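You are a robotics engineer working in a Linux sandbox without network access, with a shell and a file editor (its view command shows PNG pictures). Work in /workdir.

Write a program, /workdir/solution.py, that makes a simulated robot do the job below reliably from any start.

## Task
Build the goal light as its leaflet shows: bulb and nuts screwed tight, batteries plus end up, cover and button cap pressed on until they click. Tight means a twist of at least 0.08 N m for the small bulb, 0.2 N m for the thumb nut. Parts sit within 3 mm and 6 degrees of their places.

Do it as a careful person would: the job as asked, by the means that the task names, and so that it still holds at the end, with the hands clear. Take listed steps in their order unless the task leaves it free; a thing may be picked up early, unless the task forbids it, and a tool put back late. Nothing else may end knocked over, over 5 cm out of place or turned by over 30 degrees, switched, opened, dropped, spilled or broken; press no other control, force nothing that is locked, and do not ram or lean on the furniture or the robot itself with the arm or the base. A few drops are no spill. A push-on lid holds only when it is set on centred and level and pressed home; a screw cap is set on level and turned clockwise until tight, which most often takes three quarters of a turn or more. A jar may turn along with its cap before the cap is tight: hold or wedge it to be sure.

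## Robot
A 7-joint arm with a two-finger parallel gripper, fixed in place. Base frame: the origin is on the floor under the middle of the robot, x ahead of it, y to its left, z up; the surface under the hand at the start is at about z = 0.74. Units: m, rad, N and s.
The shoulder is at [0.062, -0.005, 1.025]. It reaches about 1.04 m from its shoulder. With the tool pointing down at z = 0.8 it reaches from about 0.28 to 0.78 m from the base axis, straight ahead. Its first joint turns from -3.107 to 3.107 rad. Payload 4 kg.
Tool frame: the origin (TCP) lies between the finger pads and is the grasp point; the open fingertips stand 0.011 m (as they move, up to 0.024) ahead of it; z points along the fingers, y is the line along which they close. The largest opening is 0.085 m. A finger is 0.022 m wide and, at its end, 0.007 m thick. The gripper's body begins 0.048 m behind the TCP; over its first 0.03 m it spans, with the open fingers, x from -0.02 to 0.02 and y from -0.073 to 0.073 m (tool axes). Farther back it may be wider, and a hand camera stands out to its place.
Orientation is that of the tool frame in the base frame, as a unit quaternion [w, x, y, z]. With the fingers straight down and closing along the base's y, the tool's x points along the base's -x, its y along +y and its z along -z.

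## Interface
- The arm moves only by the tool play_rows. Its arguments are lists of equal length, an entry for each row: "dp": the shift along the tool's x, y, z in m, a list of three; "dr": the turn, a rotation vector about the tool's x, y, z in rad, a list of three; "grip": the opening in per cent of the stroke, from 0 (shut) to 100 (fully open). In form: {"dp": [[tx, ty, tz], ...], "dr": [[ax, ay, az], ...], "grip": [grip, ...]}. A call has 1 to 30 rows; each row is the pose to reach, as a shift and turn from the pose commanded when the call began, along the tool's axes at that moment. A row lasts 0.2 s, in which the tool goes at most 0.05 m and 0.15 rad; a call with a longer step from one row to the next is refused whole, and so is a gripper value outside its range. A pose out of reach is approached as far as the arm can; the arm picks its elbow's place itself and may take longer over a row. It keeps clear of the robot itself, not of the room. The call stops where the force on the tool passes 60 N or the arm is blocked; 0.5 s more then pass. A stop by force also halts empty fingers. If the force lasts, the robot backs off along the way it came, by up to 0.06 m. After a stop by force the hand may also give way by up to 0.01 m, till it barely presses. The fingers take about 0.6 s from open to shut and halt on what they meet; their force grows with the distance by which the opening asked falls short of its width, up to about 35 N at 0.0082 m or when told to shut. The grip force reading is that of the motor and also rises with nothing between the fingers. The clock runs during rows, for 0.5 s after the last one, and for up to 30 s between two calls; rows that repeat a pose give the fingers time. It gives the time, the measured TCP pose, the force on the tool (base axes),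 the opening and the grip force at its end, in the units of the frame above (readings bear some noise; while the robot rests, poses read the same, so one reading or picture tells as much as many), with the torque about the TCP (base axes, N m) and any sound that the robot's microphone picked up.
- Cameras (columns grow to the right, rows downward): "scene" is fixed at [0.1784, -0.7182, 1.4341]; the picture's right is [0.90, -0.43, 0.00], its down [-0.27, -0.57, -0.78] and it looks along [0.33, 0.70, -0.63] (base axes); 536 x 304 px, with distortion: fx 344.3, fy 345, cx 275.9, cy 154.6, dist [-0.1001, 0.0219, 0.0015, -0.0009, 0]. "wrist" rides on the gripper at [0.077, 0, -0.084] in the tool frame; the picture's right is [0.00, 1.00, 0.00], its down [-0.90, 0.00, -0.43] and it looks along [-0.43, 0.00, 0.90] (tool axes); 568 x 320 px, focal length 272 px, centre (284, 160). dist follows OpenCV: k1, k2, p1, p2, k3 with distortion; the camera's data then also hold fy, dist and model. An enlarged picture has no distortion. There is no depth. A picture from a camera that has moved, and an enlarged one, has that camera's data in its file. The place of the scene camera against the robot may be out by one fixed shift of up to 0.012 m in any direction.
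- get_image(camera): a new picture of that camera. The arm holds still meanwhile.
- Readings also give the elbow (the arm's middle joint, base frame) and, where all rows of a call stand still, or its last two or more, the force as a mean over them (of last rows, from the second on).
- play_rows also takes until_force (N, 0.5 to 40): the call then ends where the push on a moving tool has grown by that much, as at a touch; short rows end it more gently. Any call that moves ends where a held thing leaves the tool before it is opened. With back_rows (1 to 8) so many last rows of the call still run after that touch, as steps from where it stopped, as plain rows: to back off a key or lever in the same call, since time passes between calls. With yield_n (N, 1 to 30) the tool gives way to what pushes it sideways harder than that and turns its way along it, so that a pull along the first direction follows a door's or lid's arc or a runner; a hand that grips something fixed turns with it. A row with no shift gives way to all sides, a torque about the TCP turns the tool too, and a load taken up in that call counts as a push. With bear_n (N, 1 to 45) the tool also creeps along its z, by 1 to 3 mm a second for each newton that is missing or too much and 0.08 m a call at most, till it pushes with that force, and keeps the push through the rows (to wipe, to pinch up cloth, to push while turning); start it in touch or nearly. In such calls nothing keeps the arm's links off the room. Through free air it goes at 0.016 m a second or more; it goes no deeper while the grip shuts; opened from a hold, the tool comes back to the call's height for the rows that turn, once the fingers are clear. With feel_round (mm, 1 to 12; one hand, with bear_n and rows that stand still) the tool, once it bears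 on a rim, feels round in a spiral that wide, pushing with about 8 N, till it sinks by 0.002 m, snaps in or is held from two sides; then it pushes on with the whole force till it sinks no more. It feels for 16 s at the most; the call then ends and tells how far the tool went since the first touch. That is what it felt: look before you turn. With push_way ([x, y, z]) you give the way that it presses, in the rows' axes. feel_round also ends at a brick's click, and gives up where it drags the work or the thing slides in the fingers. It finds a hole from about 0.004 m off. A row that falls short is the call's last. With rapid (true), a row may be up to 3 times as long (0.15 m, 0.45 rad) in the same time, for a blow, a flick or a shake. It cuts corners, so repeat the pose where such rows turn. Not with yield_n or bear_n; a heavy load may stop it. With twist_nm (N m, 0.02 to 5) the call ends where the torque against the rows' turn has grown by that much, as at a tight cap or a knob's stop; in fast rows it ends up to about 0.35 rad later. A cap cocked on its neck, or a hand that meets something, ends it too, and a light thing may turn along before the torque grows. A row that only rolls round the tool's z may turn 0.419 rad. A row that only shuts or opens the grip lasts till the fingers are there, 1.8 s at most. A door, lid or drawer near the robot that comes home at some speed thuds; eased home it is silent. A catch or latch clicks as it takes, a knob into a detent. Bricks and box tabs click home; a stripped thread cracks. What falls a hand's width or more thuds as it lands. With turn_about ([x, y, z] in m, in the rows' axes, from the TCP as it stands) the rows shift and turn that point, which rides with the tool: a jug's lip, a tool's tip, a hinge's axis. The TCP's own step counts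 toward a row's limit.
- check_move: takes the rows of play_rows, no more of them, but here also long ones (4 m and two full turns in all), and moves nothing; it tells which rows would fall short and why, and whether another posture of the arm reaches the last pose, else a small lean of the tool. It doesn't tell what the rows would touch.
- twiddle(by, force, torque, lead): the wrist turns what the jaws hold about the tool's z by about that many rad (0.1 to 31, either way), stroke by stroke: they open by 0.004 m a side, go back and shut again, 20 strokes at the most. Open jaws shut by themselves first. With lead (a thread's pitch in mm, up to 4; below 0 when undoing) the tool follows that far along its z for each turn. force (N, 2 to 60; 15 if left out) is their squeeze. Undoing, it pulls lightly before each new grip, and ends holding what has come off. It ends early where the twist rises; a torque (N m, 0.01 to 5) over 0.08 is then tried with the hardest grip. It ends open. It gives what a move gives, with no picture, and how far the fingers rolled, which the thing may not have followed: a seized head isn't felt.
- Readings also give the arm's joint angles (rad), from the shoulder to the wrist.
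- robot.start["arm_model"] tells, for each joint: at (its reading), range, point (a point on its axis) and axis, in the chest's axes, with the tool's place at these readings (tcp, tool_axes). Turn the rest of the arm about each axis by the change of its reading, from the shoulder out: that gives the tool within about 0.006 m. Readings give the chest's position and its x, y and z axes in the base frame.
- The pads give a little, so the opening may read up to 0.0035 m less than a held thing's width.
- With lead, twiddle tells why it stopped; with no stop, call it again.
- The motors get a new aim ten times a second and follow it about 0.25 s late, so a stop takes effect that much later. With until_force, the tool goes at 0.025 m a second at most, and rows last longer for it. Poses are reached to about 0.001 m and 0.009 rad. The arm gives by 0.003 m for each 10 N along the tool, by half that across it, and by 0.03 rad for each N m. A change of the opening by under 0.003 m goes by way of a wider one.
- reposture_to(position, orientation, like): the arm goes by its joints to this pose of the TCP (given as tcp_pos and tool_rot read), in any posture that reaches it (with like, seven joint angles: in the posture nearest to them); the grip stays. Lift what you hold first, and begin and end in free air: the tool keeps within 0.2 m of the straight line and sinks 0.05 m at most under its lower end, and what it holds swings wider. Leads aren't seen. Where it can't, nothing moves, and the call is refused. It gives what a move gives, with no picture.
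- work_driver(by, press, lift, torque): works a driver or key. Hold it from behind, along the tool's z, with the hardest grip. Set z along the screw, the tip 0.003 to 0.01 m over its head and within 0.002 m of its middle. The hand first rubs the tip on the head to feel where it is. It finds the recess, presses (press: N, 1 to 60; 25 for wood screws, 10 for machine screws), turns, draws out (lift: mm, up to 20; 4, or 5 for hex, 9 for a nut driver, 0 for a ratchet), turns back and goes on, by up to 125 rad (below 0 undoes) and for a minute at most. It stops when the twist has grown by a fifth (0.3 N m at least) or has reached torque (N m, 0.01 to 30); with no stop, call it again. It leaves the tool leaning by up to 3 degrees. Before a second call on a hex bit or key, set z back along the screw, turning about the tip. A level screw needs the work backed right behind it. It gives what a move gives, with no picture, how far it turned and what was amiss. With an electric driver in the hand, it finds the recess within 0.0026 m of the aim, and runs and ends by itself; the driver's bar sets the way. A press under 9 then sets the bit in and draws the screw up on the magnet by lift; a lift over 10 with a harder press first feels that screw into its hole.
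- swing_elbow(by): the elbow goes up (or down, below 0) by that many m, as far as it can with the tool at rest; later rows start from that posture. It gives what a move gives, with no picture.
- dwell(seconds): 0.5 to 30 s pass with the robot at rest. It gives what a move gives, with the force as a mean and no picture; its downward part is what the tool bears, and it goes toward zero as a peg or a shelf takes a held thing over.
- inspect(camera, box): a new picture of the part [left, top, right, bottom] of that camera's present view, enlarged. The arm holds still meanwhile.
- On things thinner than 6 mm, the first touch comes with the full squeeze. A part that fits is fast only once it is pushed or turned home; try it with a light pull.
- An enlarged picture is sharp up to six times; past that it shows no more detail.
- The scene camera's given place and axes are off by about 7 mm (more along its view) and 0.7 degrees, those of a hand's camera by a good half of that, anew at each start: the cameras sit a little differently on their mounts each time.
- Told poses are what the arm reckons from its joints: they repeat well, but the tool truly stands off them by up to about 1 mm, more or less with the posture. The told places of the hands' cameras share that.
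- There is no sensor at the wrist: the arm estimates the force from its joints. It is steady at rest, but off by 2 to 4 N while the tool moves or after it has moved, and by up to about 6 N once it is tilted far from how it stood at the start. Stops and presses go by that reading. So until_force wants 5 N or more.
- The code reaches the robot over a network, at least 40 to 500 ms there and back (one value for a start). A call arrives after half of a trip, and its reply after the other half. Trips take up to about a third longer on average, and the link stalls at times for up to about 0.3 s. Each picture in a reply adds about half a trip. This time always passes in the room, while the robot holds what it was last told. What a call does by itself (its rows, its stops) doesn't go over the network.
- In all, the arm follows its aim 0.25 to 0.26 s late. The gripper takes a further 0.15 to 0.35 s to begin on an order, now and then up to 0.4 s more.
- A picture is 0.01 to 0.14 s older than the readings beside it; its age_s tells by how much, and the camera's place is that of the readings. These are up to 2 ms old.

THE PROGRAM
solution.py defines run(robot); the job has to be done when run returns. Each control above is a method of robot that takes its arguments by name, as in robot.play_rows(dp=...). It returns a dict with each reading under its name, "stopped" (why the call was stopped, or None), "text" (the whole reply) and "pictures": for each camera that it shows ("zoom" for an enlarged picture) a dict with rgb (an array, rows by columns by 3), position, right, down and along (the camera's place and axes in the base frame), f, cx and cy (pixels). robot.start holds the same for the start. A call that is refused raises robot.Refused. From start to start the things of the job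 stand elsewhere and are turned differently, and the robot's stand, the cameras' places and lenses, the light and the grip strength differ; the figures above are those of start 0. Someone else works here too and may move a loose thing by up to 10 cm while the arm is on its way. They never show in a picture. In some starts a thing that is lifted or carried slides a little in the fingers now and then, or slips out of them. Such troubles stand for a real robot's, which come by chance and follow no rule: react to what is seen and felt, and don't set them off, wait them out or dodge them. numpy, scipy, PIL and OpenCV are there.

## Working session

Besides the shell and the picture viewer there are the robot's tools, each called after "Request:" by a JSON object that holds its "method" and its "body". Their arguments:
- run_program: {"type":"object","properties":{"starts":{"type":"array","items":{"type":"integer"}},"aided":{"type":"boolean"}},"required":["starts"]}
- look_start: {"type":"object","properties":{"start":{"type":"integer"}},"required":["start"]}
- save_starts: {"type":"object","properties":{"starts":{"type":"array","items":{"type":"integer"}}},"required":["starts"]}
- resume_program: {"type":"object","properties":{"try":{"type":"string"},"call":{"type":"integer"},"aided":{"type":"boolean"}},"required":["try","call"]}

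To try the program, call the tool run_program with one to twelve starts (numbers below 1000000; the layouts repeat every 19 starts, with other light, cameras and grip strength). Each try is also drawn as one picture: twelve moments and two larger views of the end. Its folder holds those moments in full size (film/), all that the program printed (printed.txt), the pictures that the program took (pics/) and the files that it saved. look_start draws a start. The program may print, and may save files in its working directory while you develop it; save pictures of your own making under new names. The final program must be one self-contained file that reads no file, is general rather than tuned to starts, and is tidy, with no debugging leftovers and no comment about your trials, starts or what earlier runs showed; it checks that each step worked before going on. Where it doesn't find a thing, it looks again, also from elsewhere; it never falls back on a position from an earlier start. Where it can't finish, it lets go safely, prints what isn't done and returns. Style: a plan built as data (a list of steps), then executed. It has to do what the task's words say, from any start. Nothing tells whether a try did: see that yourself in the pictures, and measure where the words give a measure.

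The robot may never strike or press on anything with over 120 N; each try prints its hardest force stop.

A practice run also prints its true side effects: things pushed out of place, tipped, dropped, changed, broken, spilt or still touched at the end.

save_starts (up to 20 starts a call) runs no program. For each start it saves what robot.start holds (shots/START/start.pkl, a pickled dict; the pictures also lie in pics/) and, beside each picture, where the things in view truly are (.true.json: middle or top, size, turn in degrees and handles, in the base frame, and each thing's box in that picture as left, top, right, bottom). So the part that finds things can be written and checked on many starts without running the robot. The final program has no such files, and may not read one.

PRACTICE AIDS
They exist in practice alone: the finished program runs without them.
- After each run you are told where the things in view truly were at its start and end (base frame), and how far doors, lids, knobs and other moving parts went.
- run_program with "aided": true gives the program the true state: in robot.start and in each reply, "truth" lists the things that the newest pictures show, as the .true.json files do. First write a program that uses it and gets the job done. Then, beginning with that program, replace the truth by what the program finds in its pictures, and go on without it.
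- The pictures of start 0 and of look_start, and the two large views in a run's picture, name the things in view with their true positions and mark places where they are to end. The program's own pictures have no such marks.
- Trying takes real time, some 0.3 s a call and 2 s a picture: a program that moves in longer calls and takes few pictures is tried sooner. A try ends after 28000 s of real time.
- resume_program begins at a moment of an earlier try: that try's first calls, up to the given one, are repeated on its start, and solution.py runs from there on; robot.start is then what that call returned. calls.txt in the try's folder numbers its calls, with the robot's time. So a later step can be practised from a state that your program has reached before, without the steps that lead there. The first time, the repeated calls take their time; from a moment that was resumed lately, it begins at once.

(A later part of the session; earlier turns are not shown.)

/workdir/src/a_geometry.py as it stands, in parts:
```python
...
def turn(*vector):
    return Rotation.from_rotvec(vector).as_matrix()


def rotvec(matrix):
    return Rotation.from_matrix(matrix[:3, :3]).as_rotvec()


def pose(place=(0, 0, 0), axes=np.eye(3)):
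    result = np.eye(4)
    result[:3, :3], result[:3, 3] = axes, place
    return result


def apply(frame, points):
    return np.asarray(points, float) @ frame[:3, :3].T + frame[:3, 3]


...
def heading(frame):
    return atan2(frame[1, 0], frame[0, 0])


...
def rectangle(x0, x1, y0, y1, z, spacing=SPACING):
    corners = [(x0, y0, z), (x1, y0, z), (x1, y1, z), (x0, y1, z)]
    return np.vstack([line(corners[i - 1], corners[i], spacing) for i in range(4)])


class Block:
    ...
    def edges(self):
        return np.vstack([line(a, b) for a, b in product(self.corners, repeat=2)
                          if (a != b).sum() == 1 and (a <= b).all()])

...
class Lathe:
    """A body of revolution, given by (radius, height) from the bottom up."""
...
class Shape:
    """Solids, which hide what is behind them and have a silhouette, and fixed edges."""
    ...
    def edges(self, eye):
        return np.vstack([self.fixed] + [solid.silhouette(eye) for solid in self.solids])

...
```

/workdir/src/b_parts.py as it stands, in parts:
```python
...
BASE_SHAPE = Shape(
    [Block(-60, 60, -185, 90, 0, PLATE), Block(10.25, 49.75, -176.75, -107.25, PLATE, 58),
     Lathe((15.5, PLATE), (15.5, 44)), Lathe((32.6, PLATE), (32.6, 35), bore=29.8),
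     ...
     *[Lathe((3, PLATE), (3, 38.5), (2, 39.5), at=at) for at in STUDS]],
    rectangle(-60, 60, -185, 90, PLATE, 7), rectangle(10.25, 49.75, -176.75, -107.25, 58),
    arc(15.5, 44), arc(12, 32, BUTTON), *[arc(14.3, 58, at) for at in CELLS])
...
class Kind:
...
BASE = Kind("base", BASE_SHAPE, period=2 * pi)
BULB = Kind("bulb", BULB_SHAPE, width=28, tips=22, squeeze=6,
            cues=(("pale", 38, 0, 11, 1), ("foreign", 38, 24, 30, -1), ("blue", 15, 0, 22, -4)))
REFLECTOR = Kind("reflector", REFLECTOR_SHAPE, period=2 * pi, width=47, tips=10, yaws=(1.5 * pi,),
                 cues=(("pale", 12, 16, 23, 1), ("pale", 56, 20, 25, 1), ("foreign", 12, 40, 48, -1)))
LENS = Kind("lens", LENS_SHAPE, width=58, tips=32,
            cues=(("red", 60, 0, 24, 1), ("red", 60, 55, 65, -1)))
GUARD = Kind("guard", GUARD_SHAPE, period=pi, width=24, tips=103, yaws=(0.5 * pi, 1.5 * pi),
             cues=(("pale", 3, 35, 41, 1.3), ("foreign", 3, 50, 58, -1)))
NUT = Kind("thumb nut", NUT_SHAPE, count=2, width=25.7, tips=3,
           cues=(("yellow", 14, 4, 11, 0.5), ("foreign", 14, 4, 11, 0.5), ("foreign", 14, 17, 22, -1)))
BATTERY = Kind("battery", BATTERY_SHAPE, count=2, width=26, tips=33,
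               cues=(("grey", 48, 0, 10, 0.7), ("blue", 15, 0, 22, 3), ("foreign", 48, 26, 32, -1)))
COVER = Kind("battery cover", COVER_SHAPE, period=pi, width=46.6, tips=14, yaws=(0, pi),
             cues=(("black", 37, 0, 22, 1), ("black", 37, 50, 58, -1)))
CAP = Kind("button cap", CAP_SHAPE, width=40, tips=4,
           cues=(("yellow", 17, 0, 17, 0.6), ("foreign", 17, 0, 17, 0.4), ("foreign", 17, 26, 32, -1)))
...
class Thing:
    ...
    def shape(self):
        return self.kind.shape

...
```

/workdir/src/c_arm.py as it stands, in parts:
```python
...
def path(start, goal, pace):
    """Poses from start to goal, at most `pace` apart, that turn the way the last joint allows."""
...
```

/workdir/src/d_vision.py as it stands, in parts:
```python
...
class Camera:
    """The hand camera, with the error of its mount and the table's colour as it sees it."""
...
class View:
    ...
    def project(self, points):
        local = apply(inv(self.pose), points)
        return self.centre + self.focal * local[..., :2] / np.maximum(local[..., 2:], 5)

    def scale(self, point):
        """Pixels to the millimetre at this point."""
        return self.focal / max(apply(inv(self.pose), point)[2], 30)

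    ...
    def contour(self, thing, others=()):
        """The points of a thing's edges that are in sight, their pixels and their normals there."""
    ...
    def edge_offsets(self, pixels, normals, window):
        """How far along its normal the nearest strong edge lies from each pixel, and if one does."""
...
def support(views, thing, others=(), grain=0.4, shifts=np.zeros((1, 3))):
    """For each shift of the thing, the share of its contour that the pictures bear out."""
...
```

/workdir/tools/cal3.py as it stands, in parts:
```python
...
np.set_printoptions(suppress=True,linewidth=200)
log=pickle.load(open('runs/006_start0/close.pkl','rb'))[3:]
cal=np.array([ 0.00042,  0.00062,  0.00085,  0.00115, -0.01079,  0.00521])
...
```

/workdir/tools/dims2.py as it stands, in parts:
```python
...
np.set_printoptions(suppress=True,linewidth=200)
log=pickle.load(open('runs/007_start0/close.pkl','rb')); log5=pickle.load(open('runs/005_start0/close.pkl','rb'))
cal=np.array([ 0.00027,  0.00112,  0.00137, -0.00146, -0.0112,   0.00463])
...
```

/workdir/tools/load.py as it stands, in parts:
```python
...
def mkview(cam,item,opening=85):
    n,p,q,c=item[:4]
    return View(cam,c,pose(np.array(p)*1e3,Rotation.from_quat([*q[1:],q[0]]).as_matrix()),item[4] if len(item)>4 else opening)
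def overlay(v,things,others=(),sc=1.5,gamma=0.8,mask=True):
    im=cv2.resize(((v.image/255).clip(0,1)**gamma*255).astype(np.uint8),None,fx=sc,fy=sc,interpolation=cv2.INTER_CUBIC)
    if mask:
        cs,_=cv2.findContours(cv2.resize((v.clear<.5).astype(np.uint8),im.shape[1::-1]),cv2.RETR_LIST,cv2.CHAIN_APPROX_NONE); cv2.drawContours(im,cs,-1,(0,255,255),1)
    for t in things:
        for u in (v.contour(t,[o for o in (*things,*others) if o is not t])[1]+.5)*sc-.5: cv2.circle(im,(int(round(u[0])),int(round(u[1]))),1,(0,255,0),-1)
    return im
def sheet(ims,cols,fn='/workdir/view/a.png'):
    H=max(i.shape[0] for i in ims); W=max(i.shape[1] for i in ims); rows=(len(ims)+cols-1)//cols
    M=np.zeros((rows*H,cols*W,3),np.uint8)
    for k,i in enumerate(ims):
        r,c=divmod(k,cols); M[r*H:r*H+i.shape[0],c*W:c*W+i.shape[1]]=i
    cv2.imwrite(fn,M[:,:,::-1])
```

View /workdir/view/a.png

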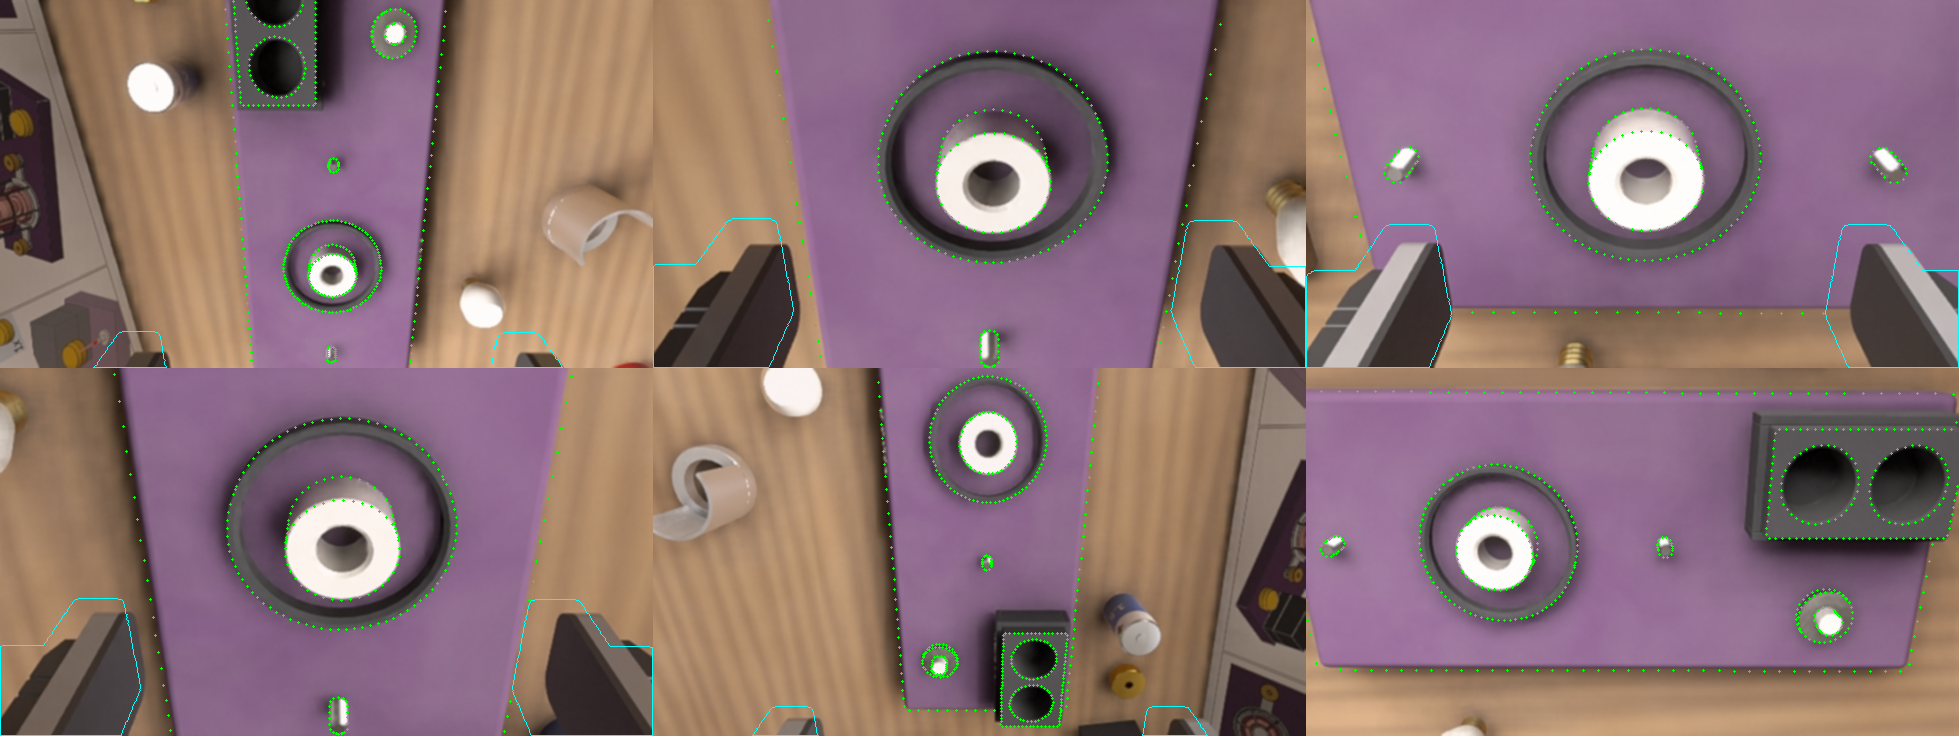

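```bash
cd /workdir; sed -i 's/rectangle(-60, 60, -185, 90, PLATE, 7)/rectangle(-60, 60, -185, 90, PLATE - 2.5, 7)/; s/\[Block(-60, 60, -185, 90, 0, PLATE), Block(10.25/[Block(-60, 60, -185, 90, 0, PLATE - 2.5), Block(-58, 58, -183, 88, 0, PLATE),\n     Block(10.25/' src/b_parts.py
cat > /tmp/c.py <<'EOF'
import sys,time; sys.path.insert(0,'tools')
from load import *
log=pickle.load(open('runs/006_start0/close.pkl','rb'))
cam=Camera(None); V=[mkview(cam,l) for l in log]
base=Thing(BASE,pose((571.7,34.7,740)))
for r in (4,2.5):
    sc=fit(V,base,(10,10,0,0,0,.05),reach=r,mount=(3,3,3,.01,.01,.01)); print(round(sc,2),base.pose[:3,3],round(heading(base.pose),4),cam.mount[:3,3],rotvec(cam.mount)*1e3)
pickle.dump((cam.mount,base.pose),open('view/mount0.pkl','wb'))
# plate edge residuals by side
for zz in (28,26.5,25.5,24.5):
    R=[]
    for v in V:
        t=Thing(Kind('p',Shape([Block(-60,60,-185,90,0,zz)],rectangle(-60,60,-185,90,zz,3))),base.pose); P,u,n=v.contour(t,[base] if 0 else [])
        if len(P):
            o,f=v.edge_offsets(u,n,2.5*v.scale(t.middle)); L=apply(inv(base.pose),P); e=apply(inv(base.pose),v.pose[:3,3])
            out=np.where(abs(L[:,:1])>59.9,np.sign(L[:,:1])*[1,0,0],np.sign(L[:,1:2])*[0,1,0]); sg=np.sign(((v.project(P+out)-u)*n).sum(1)); facing=((e-L)*out).sum(1)>0
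            R+=[(fa,x*s/v.scale(p)) for fa,x,s,p,ok in zip(facing,o,sg,P,f) if ok]
    R=np.array(R); print(zz,'away',np.percentile(R[R[:,0]==0,1],[25,50,75]),'facing',np.percentile(R[R[:,0]==1,1],[25,50,75]))
log=pickle.load(open('runs/007_start0/close.pkl','rb')); print([l[0] for l in log])
K={'refl':(REFLECTOR,458.9,149.8,130.3),'lens':(LENS,651.7,233.6,0),'guard':(GUARD,410.3,258,-2.3),'bat':(BATTERY,395.7,-18,0),'bulb':(BULB,698,10,0),'nut':(NUT,459.5,14,0),'cover':(COVER,635.6,-392.3,118.3),'cap':(CAP,420,-319,0)}
ims=[]
for l in log:
    k=[x for x in K if x in l[0]]
    if not k: continue
    kind,x,y,a=K[k[0]]; v=mkview(cam,l); t=Thing(kind,pose((x,y,740),turn(0,0,np.radians(a))))
    s=fit([v],t,(3,3,0,0,0,.05*bool(kind.period))); t2=Thing(kind,t.pose); s2=fit([v],t2,(3,3,3,0,0,.05*bool(kind.period)),reach=1.5)
    print(l[0],round(s,2),t.pose[:2,3],round(np.degrees(heading(t.pose)),1),' z free',round(s2,2),(t2.pose-t.pose)[:3,3]); ims.append(overlay(v,[t],sc=1,mask=False)[:,124:444])
sheet(ims,6)
EOF
python3 /tmp/c.py
```

```text
0.81 [571.92  34.34 740.  ] 0.0004 [ 0.68  1.23 -0.26] [ 1.18  9.78 -5.08]
0.81 [571.92  34.34 740.  ] 0.0004 [ 0.67  1.25 -0.26] [ 1.27  9.81 -5.14]
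28 away [-1.84 -1.21 -0.52] facing [0.21 0.37 0.71]
26.5 away [-1.45 -0.57 -0.26] facing [-0.06  0.1   0.58]
25.5 away [-1.12 -0.3  -0.05] facing [-0.3  -0.13  0.45]
24.5 away [-0.91 -0.14  0.12] facing [-0.51 -0.35  0.4 ]
['lamp reflector', 'lamp reflector', 'lamp reflector', 'lamp reflector', 'red lens', 'red lens', 'red lens', 'red lens', 'wire guard', 'wire guard', 'wire guard', 'wire guard', 'blue battery', 'blue battery', 'blue battery', 'blue battery', 'blue battery', 'blue battery', 'blue battery', 'blue battery', 'small bulb', 'small bulb', 'small bulb', 'small bulb', 'thumb nut', 'thumb nut', 'thumb nut', 'thumb nut', 'thumb nut', 'thumb nut', 'thumb nut', 'thumb nut', 'battery cover', 'battery cover', 'battery cover', 'yellow button cap', 'yellow button cap', 'yellow button cap']
lamp reflector 0.82 [459.02 149.56] 129.9  z free 0.83 [0.06 0.01 0.2 ]
lamp reflector 0.76 [458.97 149.69] 130.3  z free 0.76 [-0.09  0.23 -0.35]
lamp reflector 0.64 [459.   149.04] 130.4  z free 0.68 [-0.57  1.54 -0.82]
lamp reflector 0.4 [459.77 148.26] 129.3  z free 0.4 [-0.14  0.67  0.44]
red lens 0.87 [652.03 233.33] 0.0  z free 0.87 [0.21 0.02 0.9 ]
red lens 0.88 [651.84 233.5 ] 0.0  z free 0.88 [ 0.08 -0.24  0.42]
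red lens 0.88 [651.79 234.05] 0.0  z free 0.89 [ 0.2  -0.65  0.69]
red lens 0.88 [651.97 234.07] 0.0  z free 0.88 [ 0.21 -0.61  0.7 ]
wire guard 0.63 [410.27 258.09] -2.5  z free 0.63 [ 0.05 -0.02  0.27]
wire guard 0.63 [410.28 258.25] -2.4  z free 0.63 [-0.19  0.33 -0.7 ]
wire guard 0.64 [410.26 258.18] -2.4  z free 0.64 [-0.37  0.66 -0.54]
wire guard 0.66 [411.03 256.78] -2.6  z free 0.66 [-0.4   0.65  0.66]
blue battery 0.66 [396.29 -19.14] 0.0  z free 0.66 [-0.49 -0.04 -1.69]
blue battery 0.63 [395.92 -18.83] 0.0  z free 0.61 [ 0.02  0.8  -1.03]
blue battery 0.61 [395.91 -17.66] 0.0  z free 0.62 [ 0.06  2.46 -1.14]
blue battery 0.67 [396.12 -21.61] 0.0  z free 0.67 [-0.01 -0.3  -0.17]
blue battery 0.54 [395.75 -18.61] 0.0  z free 0.58 [ 0.6  -0.27  2.12]
blue battery 0.67 [396.14 -18.35] 0.0  z free 0.67 [-0.   -0.34  0.47]
blue battery 0.72 [395.84 -17.22] 0.0  z free 0.72 [-0.01 -0.12  0.08]
blue battery 0.54 [395.52 -20.74] 0.0  z free 0.53 [0.31 0.97 0.65]
small bulb 0.77 [698.55  10.01] 0.0  z free 0.77 [0.08 0.   0.27]
small bulb 0.63 [698.37   9.71] 0.0  z free 0.63 [ 0.01 -0.5   0.67]
small bulb 0.63 [698.36  10.09] 0.0  z free 0.63 [-0.    0.6  -0.43]
small bulb 0.59 [698.25   9.42] 0.0  z free 0.59 [-0.03  0.82 -0.6 ]
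thumb nut 0.0 [459.5  14. ] 0.0  z free 0.0 [0. 0. 0.]
thumb nut 0.0 [459.5  14. ] 0.0  z free 0.0 [0. 0. 0.]
thumb nut 0.0 [459.5  14. ] 0.0  z free 0.0 [0. 0. 0.]
thumb nut 0.0 [459.5  14. ] 0.0  z free 0.0 [0. 0. 0.]
thumb nut 0.75 [459.95  13.07] 0.0  z free 0.76 [-0.28  0.   -1.01]
thumb nut 0.71 [459.85  12.82] 0.0  z free 0.72 [-0.04  1.39 -1.83]
thumb nut 0.72 [459.79  13.04] 0.0  z free 0.73 [-0.1   2.34 -1.2 ]
thumb nut 0.74 [459.87  11.54] 0.0  z free 0.75 [ 0.06 -1.46 -0.89]
battery cover 0.0 [395.7 -18. ] 0.0  z free 0.0 [0. 0. 0.]
battery cover 0.0 [395.7 -18. ] 0.0  z free 0.0 [0. 0. 0.]
battery cover 0.0 [395.7 -18. ] 0.0  z free 0.0 [0. 0. 0.]
yellow button cap 0.85 [ 421.23 -319.46] 0.0  z free 0.85 [-0.53 -0.01 -2.28]
yellow button cap 0.85 [ 419.43 -320.71] 0.0  z free 0.86 [ 0.93  1.18 -2.44]
yellow button cap 0.74 [ 422.83 -316.55] 0.0  z free 0.77 [-1.94 -2.45 -1.85]
```

View /workdir/view/a.png

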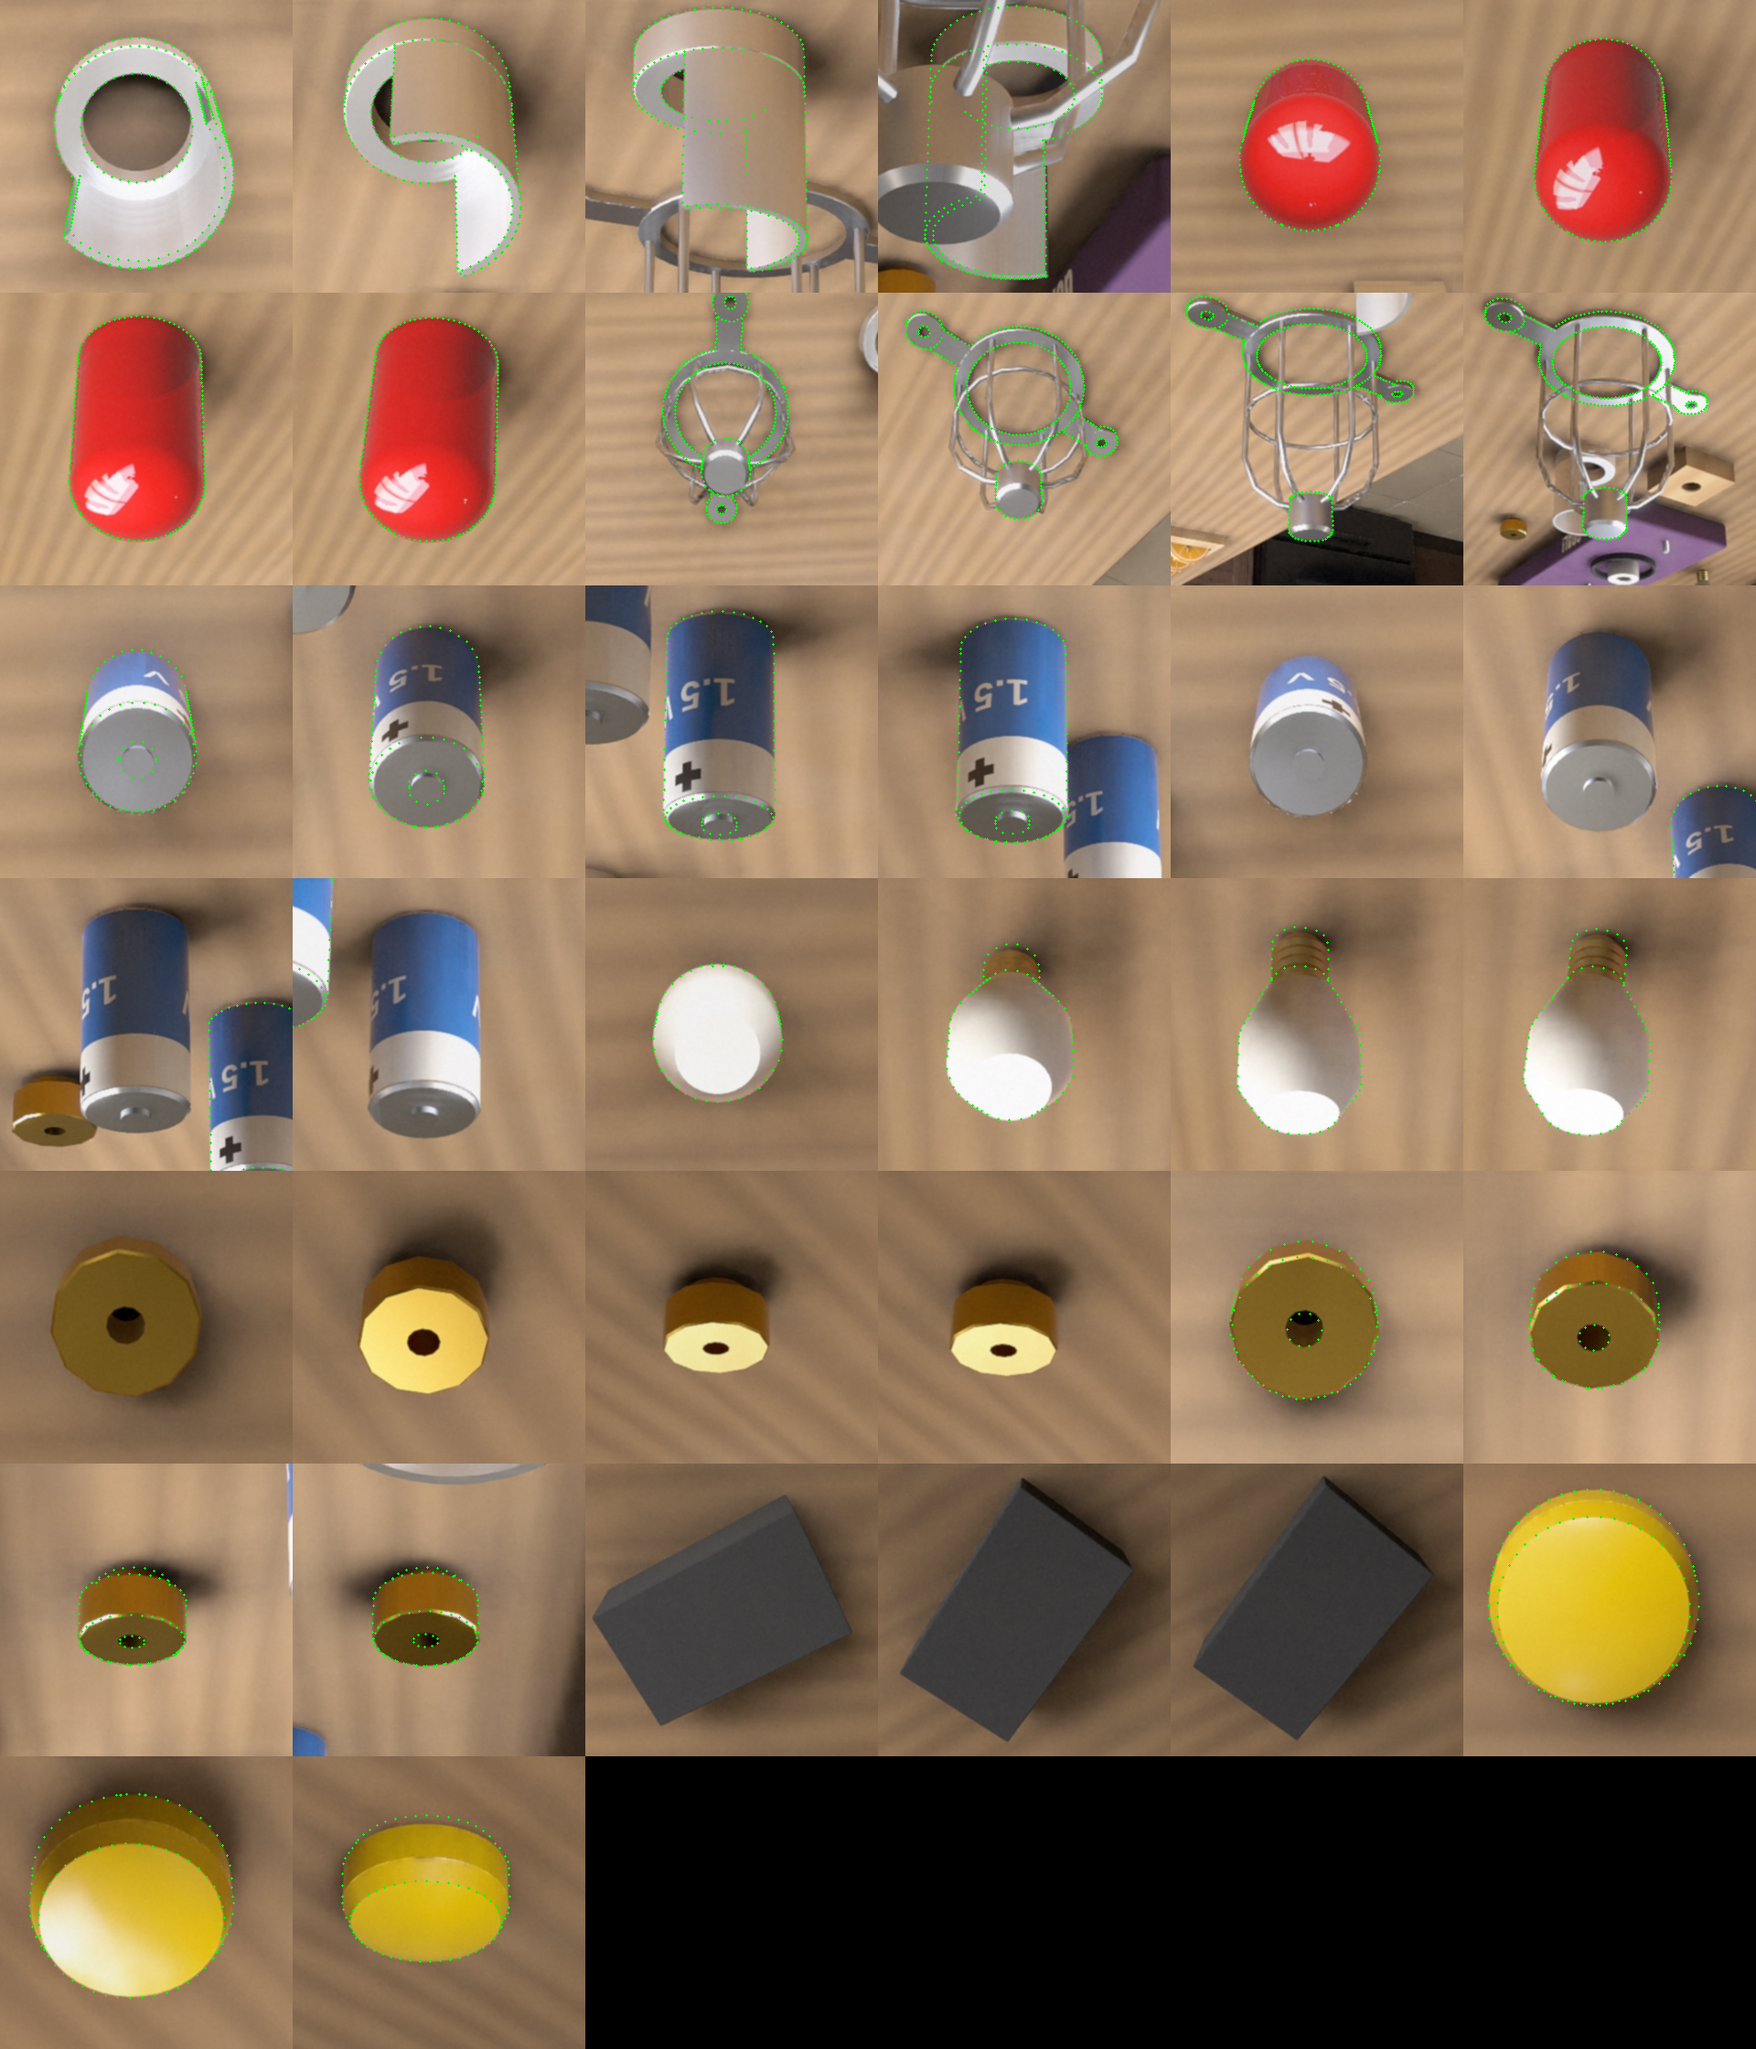

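```bash
cd /workdir; cat > tools/dims3.py <<'EOF'
import sys,time; sys.path.insert(0,'tools')
from load import *
from scipy.optimize import least_squares
from scipy.spatial import cKDTree
cam=Camera(None); cam.mount,_=pickle.load(open('view/mount0.pkl','rb'))
log=pickle.load(open('runs/007_start0/close.pkl','rb')); log5=pickle.load(open('runs/005_start0/close.pkl','rb'))
print([(i,l[0]) for i,l in enumerate(log5)])
ims=[]
def dims(name,items,xy,yaw,build,D,skip=()):
    V=[mkview(cam,l) for l in items]; K=list(D); n=len(K); x0=np.r_[list(D.values()),np.tile(xy,len(V))].astype(float); x=x0.copy()
    def things(x):
        k=Kind('t',build(**dict(zip(K,x[:n])))); return [Thing(k,pose((*x[n+2*i:n+2*i+2],740),turn(0,0,np.radians(yaw)))) for i in range(len(V))]
    for w in (2,1.2,.7,.5):
        M=[]
        for v,t in zip(V,things(x)):
            P,u,nn=v.contour(t); o,f=v.edge_offsets(u,nn,max(2,w*v.scale(t.middle))); M.append((P[f],(u+nn*o[:,None])[f],nn[f]))
        def res(x):
            r=[]
            for v,t,(P,q,nn) in zip(V,things(x),M):
                e=t.shape.edges(apply(inv(t.pose),v.pose[:3,3])); Q=apply(t.pose,e[:,:3]); T=e[:,3:]@t.pose[:3,:3].T
                j=cKDTree(Q).query(P)[1]; u=v.project(Q[j]); a=v.project(Q[j]+.1*T[j])-u; a/=norm(a,axis=1,keepdims=True); m=a[:,::-1]*(-1,1); m*=np.sign((m*nn).sum(1))[:,None]
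                r.append(((q-u)*m).sum(1)/v.scale(t.middle))
            q=x[n:].reshape(-1,2); return np.r_[np.hstack(r),(x[:n]-x0[:n])*.15,((q-q.mean(0))*.8).ravel()]
        x=least_squares(res,x,loss='cauchy',f_scale=w/3,diff_step=None,max_nfev=8,jac=lambda x:np.array([(res(x+.05*e)-res(x-.05*e))/.1 for e in np.eye(len(x))]).T).x
    print(name,{k:round(float(v),2) for k,v in zip(K,x)},x[n:].round(1),[round(support([v],t)[0],2) for v,t in zip(V,things(x))])
    ims.extend(overlay(v,[t],sc=1,mask=False)[:,124:444] for v,t in list(zip(V,things(x)))[:3])
by=lambda s,P:[l for l in log+log5 if s in l[0] and norm(mkview(cam,l).project(np.array([[*P,760.]]))[0]-(284,160))<90]
dims('cap',by('cap',(420,-319)),(420,-319),0,lambda r,h0,h1,r2,H:Shape([Lathe((r,h0),(r,h1),(r2,H))],arc(r2,H),arc(r,h1)),dict(r=19.7,h0=2,h1=10,r2=17.5,H=18))
dims('nut',by('nut',(459.5,13)),(459.7,13),0,lambda r,h0,h1,r2,H,rh:Shape([Lathe((r,h0),(r,h1),(r2,H))],arc(rh,H),arc((r+r2)/2,(H+h1)/2)),dict(r=12.8,h0=4,h1=14.3,r2=12.1,H=15,rh=3))
dims('bat',by('blue',(396,-18.5)),(396,-18.5),0,lambda r,h0,h1,r2,H,rn,hb:Shape([Lathe((r,h0),(r,h1),(r2,H)),Lathe((rn,H),(rn,50))],arc((r+r2)/2,(H+h1)/2),arc(r,hb)),dict(r=13.1,h0=0.5,h1=47,r2=12,H=48.2,rn=3.5,hb=33))
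dims('bulb',by('bulb',(698,10)),(698.4,10),0,lambda r,h,R,h1,h2,r2,H:Shape([Lathe((r,0),(r,h),(R,h1),(R,h2),(r2,H))],arc(r,h),arc(r2,H)),dict(r=6.7,h=11.5,R=14,h1=28,h2=40,r2=9,H=48))
dims('lens',by('lens',(652,233.5)),(652,233.5),0,lambda r,h,H:Shape([Lathe((r,0),*[(r*np.cos(a),h+(H-h)*np.sin(a)) for a in np.linspace(0,1.45,8)])],arc(r,0)),dict(r=29,h=69,H=92))
def cov(a,b,h):
    B=Block(-a,a,-b,b,0,h); return Shape([B],B.edges())
dims('cover',by('cover',(635.6,-392.3)),(635.6,-392.3),118.3,cov,dict(a=38.3,b=23.2,h=37))
sheet(ims,6)
EOF
time python3 tools/dims3.py
```

```text
[(0, 'lamp reflector_top'), (1, 'lamp reflector_side'), (2, 'red lens_top'), (3, 'red lens_side'), (4, 'wire guard_top'), (5, 'wire guard_side'), (6, 'blue battery_top'), (7, 'blue battery_side'), (8, 'blue battery_top'), (9, 'blue battery_side'), (10, 'small bulb_top'), (11, 'small bulb_side'), (12, 'thumb nut_top'), (13, 'thumb nut_side'), (14, 'thumb nut_top'), (15, 'thumb nut_side'), (16, 'battery cover_top'), (17, 'battery cover_side'), (18, 'yellow button cap_top'), (19, 'yellow button cap_side'), (20, 'socket_top'), (21, 'socket_side'), (22, 'holder_top'), (23, 'holder_side'), (24, 'button_top'), (25, 'button_side'), (26, 'stud1_top'), (27, 'stud1_side'), (28, 'stud2_top'), (29, 'stud2_side')]
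cap {'r': 20.07, 'h0': 1.23, 'h1': 10.16, 'r2': 18.02, 'H': 15.66} [ 420.6 -319.5  420.3 -319.6  420.4 -319.6  420.4 -319.3  420.3 -319.5] [np.float64(0.87), np.float64(0.85), np.float64(0.83), np.float64(0.87), np.float64(0.85)]
nut {'r': 12.63, 'h0': 4.18, 'h1': 14.63, 'r2': 12.24, 'H': 14.97, 'rh': 3.24} [460.1  13.1 459.9  12.8 459.8  12.8 459.9  11.8 460.1  13.1 459.6  13.1] [np.float64(0.76), np.float64(0.73), np.float64(0.76), np.float64(0.76), np.float64(0.75), np.float64(0.75)]
bat {'r': 13.13, 'h0': 1.11, 'h1': 47.03, 'r2': 12.76, 'H': 47.92, 'rn': 3.42, 'hb': 34.09} [396.  -19.1 395.9 -19.  395.9 -18.6 396.1 -20.6 395.8 -18.7 396.1 -18.8] [np.float64(0.67), np.float64(0.73), np.float64(0.75), np.float64(0.73), np.float64(0.68), np.float64(0.7)]
bulb {'r': 6.73, 'h': 10.39, 'R': 14.02, 'h1': 27.5, 'h2': 39.61, 'r2': 9.06, 'H': 47.51} [698.4  10.  698.4  10.1 698.4  10.6 698.2  10. ] [np.float64(0.73), np.float64(0.65), np.float64(0.67), np.float64(0.64)]
lens {'r': 29.04, 'h': 69.17, 'H': 92.55} [652.  233.3 651.8 233.4 651.8 234.  652.  234.1 652.1 233.4 653.1 233.4] [np.float64(0.87), np.float64(0.88), np.float64(0.89), np.float64(0.88), np.float64(0.78), np.float64(0.83)]
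cover {'a': 38.46, 'b': 23.23, 'h': 36.95} [ 635.9 -392.1  636.1 -392.5  635.7 -392.3  636.3 -392.   637.  -392.3] [np.float64(0.79), np.float64(0.84), np.float64(0.8), np.float64(0.9), np.float64(0.83)]
real	0m13.581s
user	0m21.768s
sys	0m0.198s
```

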